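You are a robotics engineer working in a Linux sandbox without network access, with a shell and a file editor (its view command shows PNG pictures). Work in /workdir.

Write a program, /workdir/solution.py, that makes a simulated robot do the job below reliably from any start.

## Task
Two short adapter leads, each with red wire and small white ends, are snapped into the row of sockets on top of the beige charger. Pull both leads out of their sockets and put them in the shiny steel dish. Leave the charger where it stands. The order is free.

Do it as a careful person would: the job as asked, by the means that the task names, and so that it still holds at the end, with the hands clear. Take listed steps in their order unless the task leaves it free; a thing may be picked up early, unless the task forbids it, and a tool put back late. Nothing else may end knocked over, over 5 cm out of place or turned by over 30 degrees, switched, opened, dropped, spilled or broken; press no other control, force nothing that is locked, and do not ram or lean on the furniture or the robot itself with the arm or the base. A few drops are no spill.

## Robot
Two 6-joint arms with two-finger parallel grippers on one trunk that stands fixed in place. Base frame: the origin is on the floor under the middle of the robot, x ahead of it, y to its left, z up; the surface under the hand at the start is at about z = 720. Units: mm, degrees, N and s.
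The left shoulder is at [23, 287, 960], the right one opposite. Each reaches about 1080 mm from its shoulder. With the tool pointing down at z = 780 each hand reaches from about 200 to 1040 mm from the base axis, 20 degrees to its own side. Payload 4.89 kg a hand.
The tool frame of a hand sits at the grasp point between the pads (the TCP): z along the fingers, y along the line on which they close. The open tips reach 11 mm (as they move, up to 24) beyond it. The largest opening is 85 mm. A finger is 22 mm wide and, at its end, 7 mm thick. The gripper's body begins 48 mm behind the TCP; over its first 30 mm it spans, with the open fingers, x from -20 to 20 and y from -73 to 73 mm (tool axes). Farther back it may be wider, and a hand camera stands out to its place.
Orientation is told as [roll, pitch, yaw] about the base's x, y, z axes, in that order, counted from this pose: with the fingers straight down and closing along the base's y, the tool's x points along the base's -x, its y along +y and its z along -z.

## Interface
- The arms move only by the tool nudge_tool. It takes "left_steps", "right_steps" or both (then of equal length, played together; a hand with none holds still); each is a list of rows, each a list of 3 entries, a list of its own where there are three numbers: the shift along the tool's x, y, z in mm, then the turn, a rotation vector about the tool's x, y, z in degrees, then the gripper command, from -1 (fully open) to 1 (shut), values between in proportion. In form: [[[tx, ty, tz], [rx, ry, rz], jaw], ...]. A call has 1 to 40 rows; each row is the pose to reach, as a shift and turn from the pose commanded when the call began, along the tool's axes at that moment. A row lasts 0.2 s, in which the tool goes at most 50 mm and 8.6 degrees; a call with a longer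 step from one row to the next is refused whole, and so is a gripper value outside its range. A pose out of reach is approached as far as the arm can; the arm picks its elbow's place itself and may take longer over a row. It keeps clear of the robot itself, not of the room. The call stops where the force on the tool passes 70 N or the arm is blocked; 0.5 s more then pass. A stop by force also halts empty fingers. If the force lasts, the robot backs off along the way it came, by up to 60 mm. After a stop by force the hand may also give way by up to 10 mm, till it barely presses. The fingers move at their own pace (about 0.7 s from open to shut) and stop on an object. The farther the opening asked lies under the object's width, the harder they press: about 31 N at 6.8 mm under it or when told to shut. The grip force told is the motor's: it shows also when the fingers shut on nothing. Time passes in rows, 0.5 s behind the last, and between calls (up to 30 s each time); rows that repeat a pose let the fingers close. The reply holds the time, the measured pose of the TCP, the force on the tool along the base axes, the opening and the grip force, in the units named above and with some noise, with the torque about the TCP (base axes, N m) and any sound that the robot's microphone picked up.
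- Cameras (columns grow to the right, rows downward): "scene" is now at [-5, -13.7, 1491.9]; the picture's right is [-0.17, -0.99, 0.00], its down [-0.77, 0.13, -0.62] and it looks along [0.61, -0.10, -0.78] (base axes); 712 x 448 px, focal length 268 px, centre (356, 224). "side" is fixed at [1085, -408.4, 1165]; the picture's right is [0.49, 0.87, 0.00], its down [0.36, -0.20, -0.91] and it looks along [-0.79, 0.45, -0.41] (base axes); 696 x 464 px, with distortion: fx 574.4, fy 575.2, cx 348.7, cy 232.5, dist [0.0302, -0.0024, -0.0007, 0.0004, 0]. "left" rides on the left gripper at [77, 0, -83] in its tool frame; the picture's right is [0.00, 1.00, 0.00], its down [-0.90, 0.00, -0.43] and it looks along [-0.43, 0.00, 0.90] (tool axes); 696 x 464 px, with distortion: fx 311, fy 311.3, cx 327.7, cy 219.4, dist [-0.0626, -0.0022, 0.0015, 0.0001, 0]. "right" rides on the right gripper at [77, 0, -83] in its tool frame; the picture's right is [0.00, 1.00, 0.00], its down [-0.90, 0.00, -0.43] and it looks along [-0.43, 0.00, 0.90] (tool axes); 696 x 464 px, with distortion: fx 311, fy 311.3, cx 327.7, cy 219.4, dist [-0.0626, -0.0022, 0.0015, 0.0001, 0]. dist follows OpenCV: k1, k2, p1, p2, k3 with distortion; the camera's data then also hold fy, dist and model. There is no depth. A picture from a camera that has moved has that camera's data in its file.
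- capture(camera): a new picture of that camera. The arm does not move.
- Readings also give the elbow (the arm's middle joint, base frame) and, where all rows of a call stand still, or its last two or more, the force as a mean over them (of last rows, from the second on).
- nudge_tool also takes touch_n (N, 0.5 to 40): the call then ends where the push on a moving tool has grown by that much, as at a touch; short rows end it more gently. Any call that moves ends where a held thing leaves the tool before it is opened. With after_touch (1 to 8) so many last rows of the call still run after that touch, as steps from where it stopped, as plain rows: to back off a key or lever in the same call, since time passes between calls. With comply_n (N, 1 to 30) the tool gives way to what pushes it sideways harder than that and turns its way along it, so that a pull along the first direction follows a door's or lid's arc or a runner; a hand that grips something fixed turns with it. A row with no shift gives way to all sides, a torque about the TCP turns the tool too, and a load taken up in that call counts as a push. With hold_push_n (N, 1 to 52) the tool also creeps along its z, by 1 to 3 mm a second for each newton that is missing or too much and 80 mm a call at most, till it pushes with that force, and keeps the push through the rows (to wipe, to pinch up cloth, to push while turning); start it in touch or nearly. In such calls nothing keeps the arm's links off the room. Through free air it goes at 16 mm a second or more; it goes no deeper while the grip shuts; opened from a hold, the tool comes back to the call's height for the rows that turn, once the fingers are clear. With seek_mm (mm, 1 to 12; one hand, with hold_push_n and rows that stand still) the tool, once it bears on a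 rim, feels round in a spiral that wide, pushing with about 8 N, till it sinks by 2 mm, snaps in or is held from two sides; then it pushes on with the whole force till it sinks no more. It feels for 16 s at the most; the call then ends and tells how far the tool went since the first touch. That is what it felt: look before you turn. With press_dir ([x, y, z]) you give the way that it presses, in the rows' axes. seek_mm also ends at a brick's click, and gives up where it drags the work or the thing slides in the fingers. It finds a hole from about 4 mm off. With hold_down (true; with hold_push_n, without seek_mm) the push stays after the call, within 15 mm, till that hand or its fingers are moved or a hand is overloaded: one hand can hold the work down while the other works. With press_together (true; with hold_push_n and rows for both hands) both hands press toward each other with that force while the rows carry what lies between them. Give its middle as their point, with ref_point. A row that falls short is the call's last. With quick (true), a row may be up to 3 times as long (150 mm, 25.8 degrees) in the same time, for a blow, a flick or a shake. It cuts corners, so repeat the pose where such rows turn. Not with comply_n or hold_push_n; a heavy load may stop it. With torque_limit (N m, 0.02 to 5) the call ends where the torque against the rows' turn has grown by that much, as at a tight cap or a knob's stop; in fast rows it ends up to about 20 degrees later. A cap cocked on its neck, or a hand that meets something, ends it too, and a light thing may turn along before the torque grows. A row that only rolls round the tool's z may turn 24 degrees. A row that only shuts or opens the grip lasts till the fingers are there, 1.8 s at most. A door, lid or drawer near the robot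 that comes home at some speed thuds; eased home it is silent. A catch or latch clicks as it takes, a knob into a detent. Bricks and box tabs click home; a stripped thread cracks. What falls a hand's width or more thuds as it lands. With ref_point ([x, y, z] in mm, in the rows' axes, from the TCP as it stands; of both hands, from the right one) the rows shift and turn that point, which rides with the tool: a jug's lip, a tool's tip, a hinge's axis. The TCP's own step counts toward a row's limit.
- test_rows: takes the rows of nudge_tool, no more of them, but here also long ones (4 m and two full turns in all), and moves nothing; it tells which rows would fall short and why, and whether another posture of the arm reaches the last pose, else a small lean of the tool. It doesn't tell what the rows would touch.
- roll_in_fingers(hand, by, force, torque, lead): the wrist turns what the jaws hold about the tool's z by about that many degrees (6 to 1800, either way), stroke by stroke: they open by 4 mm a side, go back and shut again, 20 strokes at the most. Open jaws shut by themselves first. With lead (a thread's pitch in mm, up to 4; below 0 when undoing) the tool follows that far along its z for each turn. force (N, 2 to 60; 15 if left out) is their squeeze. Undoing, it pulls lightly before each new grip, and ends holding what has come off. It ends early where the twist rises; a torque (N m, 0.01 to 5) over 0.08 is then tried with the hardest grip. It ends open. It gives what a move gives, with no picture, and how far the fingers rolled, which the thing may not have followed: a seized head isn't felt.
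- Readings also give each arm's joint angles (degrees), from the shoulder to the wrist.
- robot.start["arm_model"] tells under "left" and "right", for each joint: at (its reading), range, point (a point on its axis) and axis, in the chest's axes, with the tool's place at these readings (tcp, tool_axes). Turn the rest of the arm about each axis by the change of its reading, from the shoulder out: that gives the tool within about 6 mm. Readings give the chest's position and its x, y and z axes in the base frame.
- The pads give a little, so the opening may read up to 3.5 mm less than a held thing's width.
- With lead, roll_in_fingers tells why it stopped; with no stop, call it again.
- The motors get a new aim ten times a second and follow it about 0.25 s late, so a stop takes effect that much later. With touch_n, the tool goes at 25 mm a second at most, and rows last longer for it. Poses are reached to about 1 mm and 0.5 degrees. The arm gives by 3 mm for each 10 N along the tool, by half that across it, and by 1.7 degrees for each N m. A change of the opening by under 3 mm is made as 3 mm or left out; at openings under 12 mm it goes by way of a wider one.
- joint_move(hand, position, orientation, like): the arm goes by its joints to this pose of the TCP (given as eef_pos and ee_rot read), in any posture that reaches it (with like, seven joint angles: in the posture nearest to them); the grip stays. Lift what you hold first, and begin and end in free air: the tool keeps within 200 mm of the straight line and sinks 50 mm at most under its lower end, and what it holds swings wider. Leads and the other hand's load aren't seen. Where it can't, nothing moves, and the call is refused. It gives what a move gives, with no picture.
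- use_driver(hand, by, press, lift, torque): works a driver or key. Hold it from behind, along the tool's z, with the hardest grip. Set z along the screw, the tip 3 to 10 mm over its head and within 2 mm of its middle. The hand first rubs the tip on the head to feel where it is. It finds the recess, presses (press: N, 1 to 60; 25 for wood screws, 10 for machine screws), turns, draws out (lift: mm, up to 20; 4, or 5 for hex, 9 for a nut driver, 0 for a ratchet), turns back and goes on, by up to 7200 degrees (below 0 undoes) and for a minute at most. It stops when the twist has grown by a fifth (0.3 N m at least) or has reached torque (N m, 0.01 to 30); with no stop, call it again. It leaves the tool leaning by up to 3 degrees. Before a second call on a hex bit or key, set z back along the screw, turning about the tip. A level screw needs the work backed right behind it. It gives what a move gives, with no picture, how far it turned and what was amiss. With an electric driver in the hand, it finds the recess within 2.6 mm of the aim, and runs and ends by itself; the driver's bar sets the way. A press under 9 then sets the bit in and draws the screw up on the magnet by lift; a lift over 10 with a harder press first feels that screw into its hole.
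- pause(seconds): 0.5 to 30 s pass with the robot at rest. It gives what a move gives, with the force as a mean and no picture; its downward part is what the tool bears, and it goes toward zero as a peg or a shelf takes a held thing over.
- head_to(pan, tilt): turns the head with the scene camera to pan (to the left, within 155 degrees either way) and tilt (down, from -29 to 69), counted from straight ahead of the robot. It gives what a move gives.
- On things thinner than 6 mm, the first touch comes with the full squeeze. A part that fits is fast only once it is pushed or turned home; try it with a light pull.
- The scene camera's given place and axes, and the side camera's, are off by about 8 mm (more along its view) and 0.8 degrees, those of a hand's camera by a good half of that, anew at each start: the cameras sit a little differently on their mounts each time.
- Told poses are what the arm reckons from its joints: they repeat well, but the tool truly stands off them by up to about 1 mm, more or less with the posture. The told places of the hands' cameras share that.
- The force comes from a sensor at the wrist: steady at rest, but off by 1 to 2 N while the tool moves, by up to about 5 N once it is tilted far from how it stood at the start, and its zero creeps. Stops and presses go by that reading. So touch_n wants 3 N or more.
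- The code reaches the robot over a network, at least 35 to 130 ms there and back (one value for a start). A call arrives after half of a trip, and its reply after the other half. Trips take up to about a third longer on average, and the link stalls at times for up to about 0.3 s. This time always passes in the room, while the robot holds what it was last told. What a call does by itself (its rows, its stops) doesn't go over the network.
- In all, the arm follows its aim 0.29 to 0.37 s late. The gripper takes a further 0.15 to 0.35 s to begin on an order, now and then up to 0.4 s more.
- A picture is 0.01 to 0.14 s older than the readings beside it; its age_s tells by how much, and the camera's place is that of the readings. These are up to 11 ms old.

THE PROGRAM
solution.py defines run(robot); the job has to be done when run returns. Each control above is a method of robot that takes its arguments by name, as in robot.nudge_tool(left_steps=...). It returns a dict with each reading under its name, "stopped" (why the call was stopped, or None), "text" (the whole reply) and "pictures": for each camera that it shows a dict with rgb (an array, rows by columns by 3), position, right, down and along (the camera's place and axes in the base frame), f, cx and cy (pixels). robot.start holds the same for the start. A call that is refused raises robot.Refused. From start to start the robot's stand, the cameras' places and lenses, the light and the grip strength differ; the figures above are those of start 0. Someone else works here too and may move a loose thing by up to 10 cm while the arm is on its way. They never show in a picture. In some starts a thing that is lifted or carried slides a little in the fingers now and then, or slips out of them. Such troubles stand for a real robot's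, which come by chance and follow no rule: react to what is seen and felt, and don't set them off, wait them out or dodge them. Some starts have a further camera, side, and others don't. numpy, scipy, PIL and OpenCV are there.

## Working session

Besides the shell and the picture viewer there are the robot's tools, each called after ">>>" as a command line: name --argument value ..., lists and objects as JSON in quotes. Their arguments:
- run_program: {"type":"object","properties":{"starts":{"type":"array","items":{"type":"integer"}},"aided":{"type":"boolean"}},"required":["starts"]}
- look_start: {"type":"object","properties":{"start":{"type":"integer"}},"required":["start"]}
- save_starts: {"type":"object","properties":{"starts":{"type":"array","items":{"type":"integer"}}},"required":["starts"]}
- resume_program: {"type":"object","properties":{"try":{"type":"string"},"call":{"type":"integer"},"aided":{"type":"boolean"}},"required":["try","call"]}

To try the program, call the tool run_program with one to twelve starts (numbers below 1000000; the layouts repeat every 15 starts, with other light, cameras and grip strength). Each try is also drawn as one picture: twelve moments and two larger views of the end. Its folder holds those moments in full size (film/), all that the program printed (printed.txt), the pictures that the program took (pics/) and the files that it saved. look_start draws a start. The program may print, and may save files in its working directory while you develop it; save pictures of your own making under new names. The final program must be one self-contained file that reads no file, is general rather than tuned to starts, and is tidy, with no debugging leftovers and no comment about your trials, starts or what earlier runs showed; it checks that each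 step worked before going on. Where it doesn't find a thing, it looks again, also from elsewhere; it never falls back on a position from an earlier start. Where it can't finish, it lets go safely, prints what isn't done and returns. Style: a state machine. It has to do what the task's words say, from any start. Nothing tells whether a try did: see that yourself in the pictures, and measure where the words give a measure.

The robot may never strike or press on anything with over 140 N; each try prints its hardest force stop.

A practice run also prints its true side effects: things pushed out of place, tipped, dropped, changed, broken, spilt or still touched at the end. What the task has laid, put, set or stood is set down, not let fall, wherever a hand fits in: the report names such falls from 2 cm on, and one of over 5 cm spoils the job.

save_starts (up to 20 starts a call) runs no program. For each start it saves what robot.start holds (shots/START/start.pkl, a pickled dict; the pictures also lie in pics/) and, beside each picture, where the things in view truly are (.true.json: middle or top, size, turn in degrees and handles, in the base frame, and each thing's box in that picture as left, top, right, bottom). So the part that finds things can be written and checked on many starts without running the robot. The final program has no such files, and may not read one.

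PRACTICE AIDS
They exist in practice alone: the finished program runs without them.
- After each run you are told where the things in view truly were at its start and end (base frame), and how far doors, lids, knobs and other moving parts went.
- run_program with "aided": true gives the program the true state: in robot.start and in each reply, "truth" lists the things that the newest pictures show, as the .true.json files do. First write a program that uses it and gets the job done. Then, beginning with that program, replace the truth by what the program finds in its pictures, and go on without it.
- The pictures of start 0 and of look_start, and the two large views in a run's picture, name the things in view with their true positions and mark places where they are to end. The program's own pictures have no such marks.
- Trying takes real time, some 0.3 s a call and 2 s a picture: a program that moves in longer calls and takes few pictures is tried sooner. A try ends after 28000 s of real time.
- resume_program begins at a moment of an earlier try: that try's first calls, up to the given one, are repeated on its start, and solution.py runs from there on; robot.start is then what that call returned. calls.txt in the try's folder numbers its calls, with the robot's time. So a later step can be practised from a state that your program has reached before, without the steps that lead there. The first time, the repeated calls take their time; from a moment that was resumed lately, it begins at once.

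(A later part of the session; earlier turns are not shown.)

View /workdir/v/a.png

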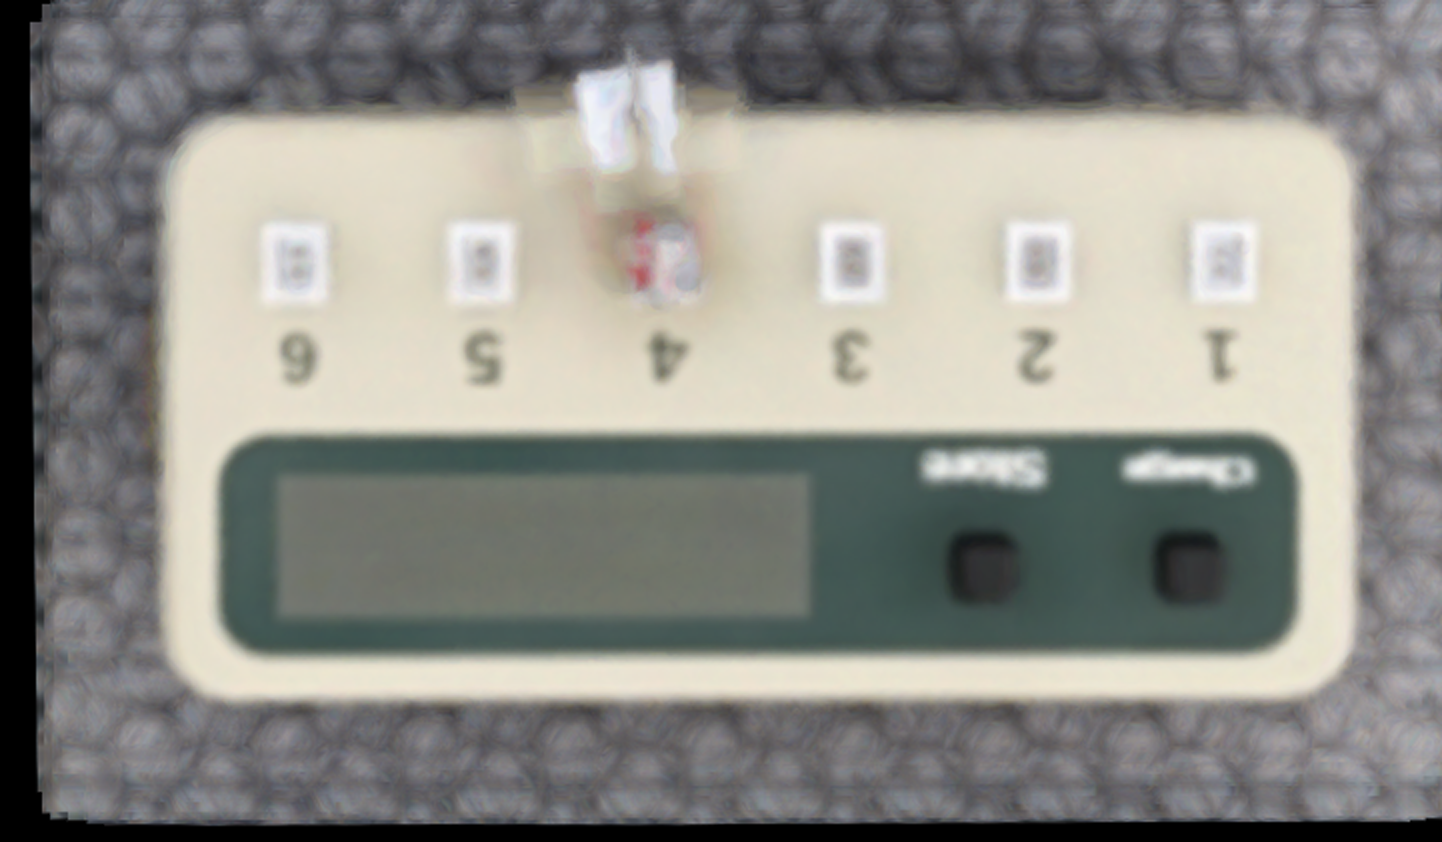

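```bash
cd /workdir && ls && cat lib.py && cat aided2.py && cat vis.py
```

```text
aided1.py
aided2.py
crop.py
grid.py
lg.py
lib.py
mont.py
pics
runs
shots
slide.py
solution.py
start0
summ.py
v
vis.py
import numpy as np, cv2, math, pickle
from scipy.spatial.transform import Rotation as Rot, Slerp
R0=np.diag([-1.,1.,-1.])
def rot_of(rpy): return Rot.from_euler('xyz',rpy,degrees=True).as_matrix()@R0
def rpy_of(R): return Rot.from_matrix(R@R0).as_euler('xyz',degrees=True)
class B:
    def __init__(s,robot):
        s.r=robot; s.last=robot.start; s.jaw={'left':-1,'right':-1}; s.n=0
    def pose(s,h): return np.array(s.last[h+'_eef_pos']),rot_of(s.last[h+'_ee_rot'])
    def rows(s,h,p,R,jaw,step,turn):
        p0,Rr=s.pose(h)
        d=Rr.T@(np.array(p,float)-p0); rv=Rot.from_matrix(Rr.T@R).as_rotvec(degrees=True)
        n=int(max(1,math.ceil(np.linalg.norm(d)/step),math.ceil(np.linalg.norm(rv)/turn)))
        return [[(d*k/n).tolist(),(rv*k/n).tolist(),jaw] for k in range(1,n+1)]
    def go(s,h,p,rpy=None,jaw=None,step=35,turn=7,hold=1,**kw):
        if jaw is not None: s.jaw[h]=jaw
        R=s.pose(h)[1] if rpy is None else (rot_of(rpy) if np.ndim(rpy)==1 else rpy)
        rows=s.rows(h,p,R,s.jaw[h],step,turn); rows+= [rows[-1]]*hold
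        s.last=s.r.nudge_tool(**{h+'_steps':rows},**kw); s.say(h); return s.last
    def say(s,h):
        l=s.last
        print(f"t={l['clock']} {h} pos={l[h+'_eef_pos']} rot={l[h+'_ee_rot']} F={l[h+'_ft_force']} T={l[h+'_wrist_torque']} open={l[h+'_opening']} gf={l[h+'_grip_force']} stop={l['stopped']} pics={list(l.get('pictures',{}))}", [x for x in l['text'].split('\n') if 'sound' in x.lower() or 'hear' in x.lower()])
    def cap(s,c):
        r=s.r.capture(camera=c); return r['pictures'][c]
    def rel(s,h,d,n=1,jaw=None,hold=1,**kw):
        if jaw is not None: s.jaw[h]=jaw
        R=s.pose(h)[1]; d=R.T@np.array(d,float)
        rows=[[(d*k/n).tolist(),[0,0,0],s.jaw[h]] for k in range(1,n+1)]; rows+=[rows[-1]]*hold
        s.last=s.r.nudge_tool(**{h+'_steps':rows},**kw); s.say(h); return s.last
def J(w): return 1-2*w/85.
def truth(r,*names):
    for t in r.get('truth',[]):
        if any(n in t['name'] for n in names) and 'size' in t: print('   T',t['name'],t['centre'],t.get('size'),t.get('yaw'),t.get('tilt'),t.get('foot_top_z'))
import numpy as np, cv2, math, pickle
from scipy.spatial.transform import Rotation as Rot, Slerp
R0=np.diag([-1.,1.,-1.])
def rot_of(rpy): return Rot.from_euler('xyz',rpy,degrees=True).as_matrix()@R0
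def rpy_of(R): return Rot.from_matrix(R@R0).as_euler('xyz',degrees=True)
class B:
    def __init__(s,robot):
        s.r=robot; s.last=robot.start; s.jaw={'left':-1,'right':-1}; s.n=0
    def pose(s,h): return np.array(s.last[h+'_eef_pos']),rot_of(s.last[h+'_ee_rot'])
    def rows(s,h,p,R,jaw,step,turn):
        p0,Rr=s.pose(h)
        d=Rr.T@(np.array(p,float)-p0); rv=Rot.from_matrix(Rr.T@R).as_rotvec(degrees=True)
        n=int(max(1,math.ceil(np.linalg.norm(d)/step),math.ceil(np.linalg.norm(rv)/turn)))
        return [[(d*k/n).tolist(),(rv*k/n).tolist(),jaw] for k in range(1,n+1)]
    def go(s,h,p,rpy=None,jaw=None,step=35,turn=7,hold=1,**kw):
        if jaw is not None: s.jaw[h]=jaw
        R=s.pose(h)[1] if rpy is None else (rot_of(rpy) if np.ndim(rpy)==1 else rpy)
        rows=s.rows(h,p,R,s.jaw[h],step,turn); rows+= [rows[-1]]*hold
        s.last=s.r.nudge_tool(**{h+'_steps':rows},**kw); s.say(h); return s.last
    def say(s,h):
        l=s.last
        print(f"t={l['clock']} {h} pos={l[h+'_eef_pos']} rot={l[h+'_ee_rot']} F={l[h+'_ft_force']} T={l[h+'_wrist_torque']} open={l[h+'_opening']} gf={l[h+'_grip_force']} stop={l['stopped']} pics={list(l.get('pictures',{}))}", [x for x in l['text'].split('\n') if 'sound' in x.lower() or 'hear' in x.lower()])
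    def cap(s,c):
        r=s.r.capture(camera=c); return r['pictures'][c]
    def rel(s,h,d,n=1,jaw=None,hold=1,**kw):
        if jaw is not None: s.jaw[h]=jaw
        R=s.pose(h)[1]; d=R.T@np.array(d,float)
        rows=[[(d*k/n).tolist(),[0,0,0],s.jaw[h]] for k in range(1,n+1)]; rows+=[rows[-1]]*hold
        s.last=s.r.nudge_tool(**{h+'_steps':rows},**kw); s.say(h); return s.last
def J(w): return 1-2*w/85.
def truth(r,*names):
    for t in r.get('truth',[]):
        if any(n in t['name'] for n in names) and 'size' in t: print('   T',t['name'],t['centre'],t.get('size'),t.get('yaw'),t.get('tilt'),t.get('foot_top_z'))
import json
def run(robot):
    import sys; sys.stdout=open('out.txt','w',buffering=1)
    b=B(robot); T={}; log=[]
    def look(c,tag=''):
        r={**b.last,**robot.capture(camera=c)}
        print('LOOK',c,tag,r['clock']); truth(r,'adapter','beige','steel')
        log.append(dict(cam=c,tag=tag,clock=r['clock'],truth=r['truth'],pic=r['pictures'][c],read={k:v for k,v in r.items() if k.startswith(('left_','right_'))}))
        pickle.dump(log,open('log.pkl','wb'))
        note(r); return r
    def note(r):
        for t in r['truth']:
            if t['name'].startswith('steel'): T['dish']=np.array(t['centre'])
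            if t['name'].startswith('beige'): T['ch']=np.array(t['centre']); T['yaw']=t['yaw']
        ls=[t for t in r['truth'] if 'adapter' in t['name']]
        if 'ch' not in T and len(ls)==2:
            T['ch']=np.array([ls[0]['centre'][0]+24,min(l['centre'][1] for l in ls)+11,733]); T['yaw']=-90
    note(robot.start); log.append(dict(cam='start',start=robot.start))
    def at(u,v,z):
        a=math.radians(T['yaw']+90); c=T['ch']
        return np.array([c[0]+v*math.cos(a)-u*math.sin(a),c[1]+v*math.sin(a)+u*math.cos(a),z])
    park={'left':[450,430,950],'right':[450,-520,950]}
    for i,(h,o,u,hu,hv,sg) in enumerate((('left','right',45,2,6,1),('right','left',-9,28,-2,-1))):
        b.go(o,park[o],[0,0,0],jaw=-1)
        b.go(h,at(0,0,900),[0,0,0],jaw=-1); look(h,'high')
        y=T['yaw']+90
        for dy in (-50,50,0):
            b.go(h,at(0,0,815)+rot_of([0,0,y+dy])@[-25,0,0],[0,0,y+dy]); look(h,f'cal{dy}')
        y=T['yaw']+90
        b.go(h,at(u+2.5*sg,-27,800),[0,0,y],jaw=J(20),hold=3); look(h,'above')
        b.go(h,at(u+2.5*sg,-27,776),[0,0,T['yaw']+90],step=8)
        b.rel(h,[0,0,-12],n=12,touch_n=4); z=b.pose(h)[0][2]
        b.rel(h,[0,0,2.2]); look(h,'straddle')
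        b.rel(h,[0,0,0],jaw=1,hold=5); look(h,'grip')
        y=T['yaw']+90
        R=rot_of([0,55,y-90*sg]); off=R@np.array([-11,0,24.])
        b.go(o,at(hu-sg*200,hv,860),[0,0,y-90*sg],jaw=1)
        b.go(o,at(hu-sg*80,hv,800)-off,R)
        b.go(o,at(hu,hv,756)-off,R,step=20)
        b.rel(o,[0,0,-16],n=12,touch_n=4); print('contact',b.pose(o)[0]+off)
        Rm=b.pose(o)[1]
        b.last=robot.nudge_tool(**{o+'_steps':[[[0,0,0],[0,0,0],1]]*6},hold_push_n=25,press_dir=(Rm.T@[0,0,-1.]).tolist(),hold_down=True); b.say(o); print(b.last[o+'_joint angles'])
        r=b.rel(h,[0,0,8],n=10,touch_n=5+2*i)
        r=b.rel(h,[0,0,22],n=8); look(h,'pulled')
        b.rel(o,[0,0,25],n=4)
        b.go(o,at(hu-sg*100,hv,810)-off,R)
        b.go(o,at(hu-sg*220,hv,880),[0,0,y-90*sg])
        b.go(o,park[o],[0,0,0],jaw=-1)
        look(h,'lifted')
        d=T['dish']
        for p in (at(u,-80,815),[at(u,-80,0)[0],d[1],815],[d[0]+12-36*i,d[1],815]):
            r=b.go(h,p,[0,0,0],step=25)
            if r['stopped']: print(r['text']); look(h,'stopped'); b.go(h,b.pose(h)[0]+[0,0,30]); look(h,'stopped2'); return
            look(h,'carry')
        d=T['dish']
        b.go(h,[d[0]+12-36*i,d[1],815]); 
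        b.go(h,[d[0]+12-36*i,d[1],762],step=12); look(h,'low')
        b.rel(h,[0,0,-24],n=16,touch_n=3)
        b.rel(h,[0,0,0.5],jaw=J(26),hold=5); look(h,'open')
        b.rel(h,[0,0,70],n=6); b.go(h,[d[0]+30,d[1],830],jaw=-1,hold=3); look(h,'after')
        b.go(h,[450,park[h][1]*.5,900])
        b.go(h,park[h],[0,0,0])
    look('scene','end'); print('\n'*1500)
import numpy as np, cv2, math, pickle, glob
def project(p,pts):
    d=np.asarray(pts,float)-p['position']
    z=d@p['along']; zz=np.maximum(z,1e-3); x=d@p['right']/zz; y=d@p['down']/zz
    r2=x*x+y*y; ok=(z>1)&(r2<3.5)
    if 'dist' in p:
        k1,k2,p1,p2,k3=p['dist']; k=1+r2*(k1+r2*(k2+r2*k3))
        x,y=x*k+2*p1*x*y+p2*(r2+2*x*x), y*k+p1*(r2+2*y*y)+2*p2*x*y
    return np.where(ok,p['f']*x+p['cx'],-99),np.where(ok,p.get('fy',p['f'])*y+p['cy'],-99)
def rect(p,c,z,half,res,yaw=0):
    a=math.radians(yaw); xs=np.arange(-half[0],half[0]+1e-6,res); ys=np.arange(-half[1],half[1]+1e-6,res)
    X,Y=np.meshgrid(xs,ys,indexing='ij')
    P=np.stack([c[0]+X*math.cos(a)-Y*math.sin(a),c[1]+X*math.sin(a)+Y*math.cos(a),np.full_like(X,z)],-1)
    u,v=project(p,P)
    return cv2.remap(p['rgb'],u.astype('f4'),v.astype('f4'),cv2.INTER_LINEAR)
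def logs(pat='0*'):
    for r in sorted(glob.glob(f'runs/{pat}/log.pkl')):
        yield r.split('/')[1],pickle.load(open(r,'rb'))
def thing(e,name):
    return [t for t in e['truth'] if name in t['name']]
```

```bash
cd /workdir && ls runs runs/010_start9 runs/010_start9/pics | head -100; cat lg.py; cat grid.py; cat mont.py
```

```text
runs:
002_start0
003_start0
004_start0
005_start0
006_start1
006_start2
006_start3
006_start4
006_start5
006_start6
007_start1
008_start2
008_start3
008_start4
008_start5
008_start6
008_start7
008_start8
008_start9
009_start9
010_start3
010_start5
010_start9

runs/010_start9:
calls.txt
film
film.png
log.pkl
out.txt
pics
printed.txt
solution.py

runs/010_start9/pics:
000_left.json
000_left.png
000_right.json
000_right.png
000_scene.json
000_scene.png
000_side.json
000_side.png
004_left.json
004_left.png
006_left.json
006_left.png
009_left.json
009_left.png
011_left.json
011_left.png
013_left.json
013_left.png
018_left.json
018_left.png
021_left.json
021_left.png
032_left.json
032_left.png
038_left.json
038_left.png
041_left.json
041_left.png
043_left.json
043_left.png
046_left.json
046_left.png
049_left.json
049_left.png
053_left.json
053_left.png
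056_left.json
056_left.png
063_right.json
063_right.png
065_right.json
065_right.png
068_right.json
068_right.png
070_right.json
070_right.png
072_right.json
072_right.png
077_right.json
077_right.png
080_right.json
080_right.png
090_right.json
090_right.png
097_right.json
097_right.png
099_right.json
099_right.png
101_right.json
101_right.png
103_right.json
103_right.png
106_right.json
106_right.png
import pickle,sys,cv2,numpy as np
def load(run): return pickle.load(open(f'runs/{run}/log.pkl','rb'))
if __name__=='__main__':
    L=load(sys.argv[1]); tags=sys.argv[2].split(','); ims=[]
    for e in L[1:]:
        if e['tag'] in tags:
            im=cv2.resize(e['pic']['rgb'][:,:,::-1].copy(),(696,464)); cv2.putText(im,e['cam']+' '+e['tag'],(5,20),0,0.6,(0,255,255),2); ims.append(im)
    while len(ims)%2: ims.append(ims[0]*0)
    cv2.imwrite('v/a.png',np.vstack([np.hstack(ims[i:i+2]) for i in range(0,len(ims),2)]))
import cv2,sys,numpy as np,os
out=sys.argv[1]; cols=int(sys.argv[2]); fs=sys.argv[3:]
ims=[]
for f in fs:
    im=cv2.imread(f); im=cv2.resize(im,(696,464)); cv2.putText(im,'/'.join(f.split('/')[-3:]),(5,20),0,0.6,(0,255,255),2); ims.append(im)
while len(ims)%cols: ims.append(ims[0]*0)
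cv2.imwrite(out,np.vstack([np.hstack(ims[i:i+cols]) for i in range(0,len(ims),cols)]))
import cv2,sys,numpy as np,pickle
cam=sys.argv[1]; out=sys.argv[2]; ss=list(map(int,sys.argv[3:]))
ims=[]
for s in ss:
    d=pickle.load(open(f'shots/{s}/start.pkl','rb'))
    if cam not in d['pictures']: continue
    im=d['pictures'][cam]['rgb'][:,:,::-1].copy()
    im=cv2.resize(im,(712,448)) if im.shape[:2]!=(448,712) else im
    cv2.putText(im,str(s),(5,25),0,0.8,(0,255,255),2)
    ims.append(im)
while len(ims)%2: ims.append(ims[0]*0)
cv2.imwrite(out,np.vstack([np.hstack(ims[i:i+2]) for i in range(0,len(ims),2)]))
```

```bash
cd /workdir && python mont.py scene v/a.png 0 1 2 3 4 5 && python lg.py 010_start9 high,cal0,above,straddle,after,stopped2 && cp v/a.png v/b.png && python mont.py scene v/a.png 0 1 2 3 4 5; cat runs/010_start9/out.txt | cut -c1-260 | head -120
```

```text
t=3.1 right pos=[449.5, -520.2, 950.1] rot=[0.1, 0.0, 0.0] F=[-0.7, -0.4, 0.5] T=[0.06, -0.08, 0.01] open=85.1 gf=0.0 stop=None pics=[] []
t=5.0 left pos=[470.0, 149.8, 899.8] rot=[0.0, 0.0, 0.0] F=[0.1, 0.3, 0.2] T=[-0.04, 0.02, -0.01] open=85.1 gf=0.0 stop=None pics=[] []
LOOK left high 5.0
   T red adapter lead [446.0, 139.0, 758.0] [9.0, 24.0, 19.0] -90.0 0 [748.0, 767.0]
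   T steel parts dish [605.0, -135.0, 741.0] [150.0, 146.0, 42.0] -90.0 0 [720.0, 762.0]
   T red adapter lead [446.0, 197.0, 756.0] [9.0, 24.0, 16.0] -90.0 0 [748.0, 764.0]
   T beige six-port charger [470.0, 150.0, 733.0] [118.0, 58.0, 26.0] -90.0 0 [720.0, 746.0]
t=7.6 left pos=[485.7, 130.9, 815.1] rot=[0.1, 0.2, -50.0] F=[-0.4, 0.3, 0.3] T=[-0.04, -0.04, 0.01] open=85.1 gf=0.2 stop=None pics=[] []
LOOK left cal-50 7.6
   T red adapter lead [446.0, 139.0, 758.0] [9.0, 24.0, 19.0] -90.0 0 [748.0, 767.0]
   T steel parts dish [605.0, -135.0, 741.0] [150.0, 146.0, 42.0] -90.0 0 [720.0, 762.0]
   T red adapter lead [446.0, 197.0, 756.0] [9.0, 24.0, 16.0] -90.0 0 [748.0, 764.0]
   T beige six-port charger [470.0, 150.0, 733.0] [118.0, 58.0, 26.0] -90.0 0 [720.0, 746.0]
t=11.6 left pos=[486.5, 169.4, 815.6] rot=[-0.2, 0.1, 49.9] F=[-0.1, -0.3, 0.0] T=[0.05, -0.02, -0.01] open=85.1 gf=0.2 stop=None pics=[] []
LOOK left cal50 11.6
   T red adapter lead [446.0, 139.0, 758.0] [9.0, 24.0, 19.0] -90.0 0 [748.0, 767.0]
   T steel parts dish [605.0, -135.0, 741.0] [150.0, 146.0, 42.0] -90.0 0 [720.0, 762.0]
   T red adapter lead [446.0, 197.0, 756.0] [9.0, 24.0, 16.0] -90.0 0 [748.0, 764.0]
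   T beige six-port charger [470.0, 150.0, 733.0] [118.0, 58.0, 26.0] -90.0 0 [720.0, 746.0]
t=14.2 left pos=[495.2, 149.7, 814.5] rot=[0.0, 0.2, -0.1] F=[-0.1, 0.1, 0.0] T=[-0.02, -0.01, -0.02] open=85.1 gf=0.2 stop=None pics=[] []
LOOK left cal0 14.2
   T red adapter lead [446.0, 139.0, 758.0] [9.0, 24.0, 19.0] -90.0 0 [748.0, 767.0]
   T steel parts dish [605.0, -135.0, 741.0] [150.0, 146.0, 42.0] -90.0 0 [720.0, 762.0]
   T red adapter lead [446.0, 197.0, 756.0] [9.0, 24.0, 16.0] -90.0 0 [748.0, 764.0]
   T beige six-port charger [470.0, 150.0, 733.0] [118.0, 58.0, 26.0] -90.0 0 [720.0, 746.0]
t=16.2 left pos=[442.9, 197.1, 799.9] rot=[0.1, -0.2, 0.3] F=[-0.3, -0.7, 0.1] T=[0.11, -0.05, -0.01] open=19.8 gf=0.0 stop=None pics=[] []
LOOK left above 16.2
   T red adapter lead [446.0, 139.0, 758.0] [9.0, 24.0, 19.0] -90.0 0 [748.0, 767.0]
   T steel parts dish [605.0, -135.0, 741.0] [150.0, 146.0, 42.0] -90.0 0 [720.0, 762.0]
   T red adapter lead [446.0, 197.0, 756.0] [9.0, 24.0, 16.0] -90.0 0 [748.0, 764.0]
   T beige six-port charger [470.0, 150.0, 733.0] [118.0, 58.0, 26.0] -90.0 0 [720.0, 746.0]
t=17.8 left pos=[442.9, 198.0, 776.2] rot=[-0.3, 0.1, -0.2] F=[0.0, 0.2, 0.5] T=[-0.03, 0.01, 0.0] open=19.8 gf=0.2 stop=None pics=[] []
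t=20.2 left pos=[443.2, 197.9, 770.0] rot=[-0.3, 0.1, -0.2] F=[-0.1, -0.5, 0.7] T=[0.08, -0.06, 0.0] open=19.8 gf=0.0 stop=stopped in row 9 (left hand): the force on the tool changed by as much as was asked; the commanded pose now lies on the row's line, as fa
t=21.3 left pos=[443.4, 198.1, 772.0] rot=[-0.3, 0.0, -0.2] F=[-0.3, -0.5, 0.1] T=[0.07, -0.05, 0.0] open=19.8 gf=0.0 stop=None pics=[] []
LOOK left straddle 21.3
   T red adapter lead [446.0, 139.0, 758.0] [9.0, 24.0, 19.0] -90.0 0 [748.0, 767.0]
   T steel parts dish [605.0, -135.0, 741.0] [150.0, 146.0, 42.0] -90.0 0 [720.0, 762.0]
   T red adapter lead [446.0, 197.0, 756.0] [9.0, 24.0, 16.0] -90.0 0 [748.0, 764.0]
   T beige six-port charger [470.0, 150.0, 733.0] [118.0, 58.0, 26.0] -90.0 0 [720.0, 746.0]
t=23.9 left pos=[443.4, 198.1, 772.0] rot=[-0.3, 0.1, -0.2] F=[-0.2, -0.3, 0.3] T=[0.04, -0.04, 0.01] open=6.8 gf=34.3 stop=None pics=[] ['heard: pop']
LOOK left grip 23.9
   T red adapter lead [477.0, 148.0, 758.0] [9.0, 24.0, 19.0] -65.0 0 [748.0, 767.0]
   T steel parts dish [605.0, -135.0, 741.0] [150.0, 146.0, 42.0] -90.0 0 [720.0, 762.0]
   T red adapter lead [445.0, 199.0, 756.0] [9.0, 24.0, 16.0] -80.0 1 [747.0, 764.0]
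   T beige six-port charger [494.0, 168.0, 733.0] [118.0, 58.0, 26.0] -65.0 0 [720.0, 746.0]
t=28.1 right pos=[582.9, -9.2, 860.2] rot=[0.0, 0.0, -65.1] F=[-0.7, -0.9, 0.2] T=[0.11, -0.1, 0.0] open=0.0 gf=27.2 stop=None pics=[] []
t=30.6 right pos=[538.3, 87.5, 823.7] rot=[0.2, 54.9, -64.6] F=[0.3, -1.2, -1.3] T=[0.34, 0.09, 0.02] open=0.0 gf=26.7 stop=None pics=[] []
t=32.5 right pos=[503.7, 161.1, 778.2] rot=[-0.1, 54.8, -65.1] F=[0.9, -2.1, -0.8] T=[0.38, 0.1, 0.04] open=0.0 gf=26.7 stop=None pics=[] []
t=35.0 right pos=[503.7, 160.9, 769.0] rot=[-0.1, 54.8, -65.1] F=[0.2, -1.2, -0.3] T=[0.33, 0.08, 0.05] open=0.0 gf=26.3 stop=stopped in row 10 (right hand): the force on the tool changed by as much as was asked; the commanded pose now lies on the row's line, 
contact [498.05791593 172.99948834 746.22349304]
t=36.9 right pos=[504.0, 160.6, 768.5] rot=[0.1, 56.1, -64.9] F=[-5.5, -4.8, 25.2] T=[0.54, 0.39, 0.13] open=0.0 gf=24.7 stop=None pics=[] []
[25.3, 51.0, 0.0, 95.1, 146.4, 33.9, 90.5]
t=39.8 left pos=[442.7, 198.5, 780.4] rot=[-0.3, 0.0, -0.2] F=[-0.6, -0.2, 0.0] T=[0.04, -0.09, -0.01] open=6.8 gf=34.1 stop=None pics=[] []
t=42.3 left pos=[442.6, 197.9, 802.1] rot=[-0.3, 0.0, -0.2] F=[0.0, 0.0, -0.1] T=[0.0, 0.0, -0.02] open=6.8 gf=33.9 stop=None pics=[] []
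LOOK left pulled 42.3
   T red adapter lead [478.0, 148.0, 757.0] [9.0, 24.0, 19.0] -65.0 0 [748.0, 767.0]
   T steel parts dish [605.0, -135.0, 741.0] [150.0, 146.0, 42.0] -90.0 0 [720.0, 762.0]
   T red adapter lead [444.0, 199.0, 786.0] [9.0, 24.0, 16.0] -81.0 1 [778.0, 794.0]
   T beige six-port charger [495.0, 168.0, 733.0] [118.0, 58.0, 26.0] -65.0 0 [720.0, 746.0]
t=44.1 right pos=[504.0, 160.8, 782.8] rot=[-0.2, 55.0, -65.2] F=[0.6, -1.5, -1.7] T=[0.41, 0.12, 0.02] open=0.0 gf=26.4 stop=None pics=[] []
t=45.8 right pos=[547.5, 70.0, 833.7] rot=[-0.2, 55.1, -65.2] F=[0.4, -1.3, -1.6] T=[0.38, 0.12, 0.03] open=0.0 gf=26.8 stop=None pics=[] []
t=48.3 right pos=[592.0, -27.3, 879.2] rot=[0.3, 0.1, -65.1] F=[0.2, -0.7, 0.0] T=[0.09, 0.04, 0.01] open=0.0 gf=27.0 stop=None pics=[] []
t=52.2 right pos=[449.9, -520.0, 951.7] rot=[-0.1, 0.3, 0.0] F=[0.0, -0.3, 0.6] T=[0.05, 0.0, 0.01] open=84.7 gf=0.1 stop=None pics=[] []
LOOK left lifted 52.2
   T red adapter lead [478.0, 148.0, 758.0] [9.0, 24.0, 19.0] -65.0 0 [748.0, 767.0]
   T steel parts dish [605.0, -135.0, 741.0] [150.0, 146.0, 42.0] -90.0 0 [720.0, 762.0]
   T red adapter lead [445.0, 199.0, 786.0] [9.0, 24.0, 16.0] -81.0 1 [777.0, 794.0]
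   T beige six-port charger [495.0, 168.0, 733.0] [118.0, 58.0, 26.0] -65.0 0 [720.0, 746.0]
t=53.7 left pos=[403.8, 175.0, 815.3] rot=[-0.3, 0.1, -0.2] F=[0.2, -0.2, 0.0] T=[0.01, 0.02, 0.0] open=6.8 gf=34.2 stop=None pics=[] []
LOOK left carry 53.7
   T red adapter lead [478.0, 148.0, 758.0] [9.0, 24.0, 19.0] -65.0 0 [748.0, 767.0]
   T steel parts dish [605.0, -135.0, 741.0] [150.0, 146.0, 42.0] -90.0 0 [720.0, 762.0]
   T red adapter lead [406.0, 175.0, 799.0] [9.0, 24.0, 16.0] -81.0 1 [791.0, 807.0]
   T beige six-port charger [495.0, 168.0, 733.0] [118.0, 58.0, 26.0] -65.0 0 [720.0, 746.0]
t=57.3 left pos=[404.0, -134.9, 813.9] rot=[0.4, -0.1, 0.3] F=[0.1, 0.2, 0.3] T=[-0.05, 0.03, 0.0] open=6.8 gf=34.2 stop=None pics=[] []
LOOK left carry 57.3
   T red adapter lead [478.0, 148.0, 758.0] [9.0, 24.0, 19.0] -65.0 0 [748.0, 767.0]
   T steel parts dish [605.0, -135.0, 741.0] [150.0, 146.0, 42.0] -90.0 0 [720.0, 762.0]
   T red adapter lead [406.0, -134.0, 798.0] [9.0, 24.0, 16.0] -80.0 1 [789.0, 806.0]
   T beige six-port charger [495.0, 168.0, 733.0] [118.0, 58.0, 26.0] -65.0 0 [720.0, 746.0]
t=60.1 left pos=[617.3, -135.4, 815.0] rot=[-0.1, -0.2, -0.2] F=[-0.4, 0.1, 0.2] T=[-0.02, -0.04, 0.0] open=6.8 gf=34.4 stop=None pics=[] []
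LOOK left carry 60.1
   T red adapter lead [478.0, 148.0, 758.0] [9.0, 24.0, 19.0] -65.0 0 [748.0, 767.0]
   T steel parts dish [605.0, -135.0, 741.0] [150.0, 146.0, 42.0] -90.0 0 [720.0, 762.0]
   T red adapter lead [619.0, -135.0, 799.0] [9.0, 24.0, 16.0] -81.0 1 [790.0, 807.0]
t=61.3 left pos=[617.2, -135.4, 815.0] rot=[-0.2, -0.2, -0.2] F=[-0.5, -0.1, 0.3] T=[0.0, -0.06, 0.01] open=6.8 gf=33.9 stop=None pics=[] []
t=62.8 left pos=[616.6, -134.2, 762.3] rot=[-0.1, -0.2, -0.2] F=[-0.3, -0.2, 0.0] T=[0.03, -0.07, -0.01] open=0.0 gf=28.3 stop=stopped in row 6 (left hand): the held thing left the tool; the commanded pose is now the measured one pics=[] []
LOOK left low 62.8
   T red adapter lead [478.0, 148.0, 758.0] [9.0, 24.0, 19.0] -65.0 0 [748.0, 767.0]
   T steel parts dish [605.0, -135.0, 741.0] [150.0, 146.0, 42.0] -90.0 0 [720.0, 762.0]
   T red adapter lead [607.0, -124.0, 737.0] [9.0, 24.0, 16.0] 65.0 84 [729.0, 744.0]
t=64.5 left pos=[616.4, -134.2, 757.9] rot=[-0.1, -0.2, -0.2] F=[-0.2, -0.3, 0.8] T=[0.08, -0.01, 0.01] open=0.0 gf=27.7 stop=stopped in row 6 (left hand): the force on the tool changed by as much as was asked; the commanded pose now lies on the row's line, as
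t=67.0 left pos=[616.4, -134.2, 758.0] rot=[-0.1, -0.2, -0.2] F=[-0.3, -0.5, 0.8] T=[0.08, -0.05, 0.0] open=25.8 gf=0.1 stop=None pics=[] []
LOOK left open 67.0
   T red adapter lead [478.0, 148.0, 758.0] [9.0, 24.0, 19.0] -65.0 0 [748.0, 767.0]
   T steel parts dish [605.0, -135.0, 741.0] [150.0, 146.0, 42.0] -90.0 0 [720.0, 762.0]
   T red adapter lead [606.0, -121.0, 737.0] [9.0, 24.0, 16.0] 89.0 88 [729.0, 744.0]
t=69.3 left pos=[616.5, -134.3, 828.3] rot=[-0.1, -0.2, -0.2] F=[-0.2, -0.3, -0.1] T=[0.03, -0.04, -0.02] open=25.8 gf=0.1 stop=None pics=[] []
t=71.4 left pos=[634.8, -134.9, 829.8] rot=[-0.1, -0.1, -0.2] F=[-0.8, 0.1, -0.2] T=[-0.03, -0.11, 0.0] open=85.1 gf=0.1 stop=None pics=[] []
LOOK left after 71.4
   T red adapter lead [478.0, 148.0, 758.0] [9.0, 24.0, 19.0] -65.0 0 [748.0, 767.0]
   T steel parts dish [605.0, -135.0, 741.0] [150.0, 146.0, 42.0] -90.0 0 [720.0, 762.0]
   T red adapter lead [607.0, -121.0, 737.0] [9.0, 24.0, 16.0] 67.0 84 [729.0, 744.0]
t=74.8 left pos=[449.5, 214.8, 899.7] rot=[-0.2, -0.2, -0.2] F=[0.2, -0.3, 0.2] T=[0.06, 0.03, -0.02] open=85.1 gf=0.1 stop=None pics=[] []
t=77.1 left pos=[450.2, 430.0, 950.6] rot=[0.0, 0.0, 0.2] F=[-0.1, -0.7, 0.0] T=[0.1, -0.02, 0.0] open=85.1 gf=0.0 stop=None pics=[] []
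t=78.2 left pos=[450.3, 429.9, 949.5] rot=[0.1, 0.1, -0.3] F=[-0.3, -0.5, 0.3] T=[0.07, -0.04, -0.02] open=85.1 gf=0.1 stop=None pics=[] []
t=83.1 right pos=[495.5, 168.2, 900.2] rot=[-0.1, 0.3, 0.0] F=[-0.2, -1.2, 0.3] T=[0.18, -0.01, 0.0] open=84.7 gf=0.1 stop=None pics=[] []
LOOK right high 83.1
   T red adapter lead [478.0, 148.0, 758.0] [9.0, 24.0, 19.0] -65.0 0 [748.0, 767.0]
   T steel parts dish [605.0, -135.0, 741.0] [150.0, 146.0, 42.0] -90.0 0 [720.0, 762.0]
   T red adapter lead [607.0, -121.0, 737.0] [9.0, 24.0, 16.0] 67.0 84 [729.0, 744.0]
   T beige six-port charger [495.0, 168.0, 733.0] [118.0, 58.0, 26.0] -65.0 0 [720.0, 746.0]
t=84.9 right pos=[518.7, 157.8, 815.6] rot=[0.4, -0.2, -24.9] F=[0.2, -0.7, 0.5] T=[0.1, 0.04, 0.0] open=84.7 gf=0.1 stop=None pics=[] []
LOOK right cal-50 84.9
   T red adapter lead [478.0, 148.0, 758.0] [9.0, 24.0, 19.0] -65.0 0 [748.0, 767.0]
   T steel parts dish [605.0, -135.0, 741.0] [150.0, 146.0, 42.0] -90.0 0 [720.0, 762.0]
   T red adapter lead [607.0, -121.0, 737.0] [9.0, 24.0, 16.0] 67.0 84 [729.0, 744.0]
   T beige six-port charger [495.0, 168.0, 733.0] [118.0, 58.0, 26.0] -65.0 0 [720.0, 746.0]
t=89.0 right pos=[500.8, 192.1, 814.7] rot=[0.0, 0.0, 74.7] F=[-0.1, -0.8, 0.5] T=[0.12, -0.01, 0.01] open=84.7 gf=0.1 stop=None pics=[] []
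LOOK right cal50 89.0
```

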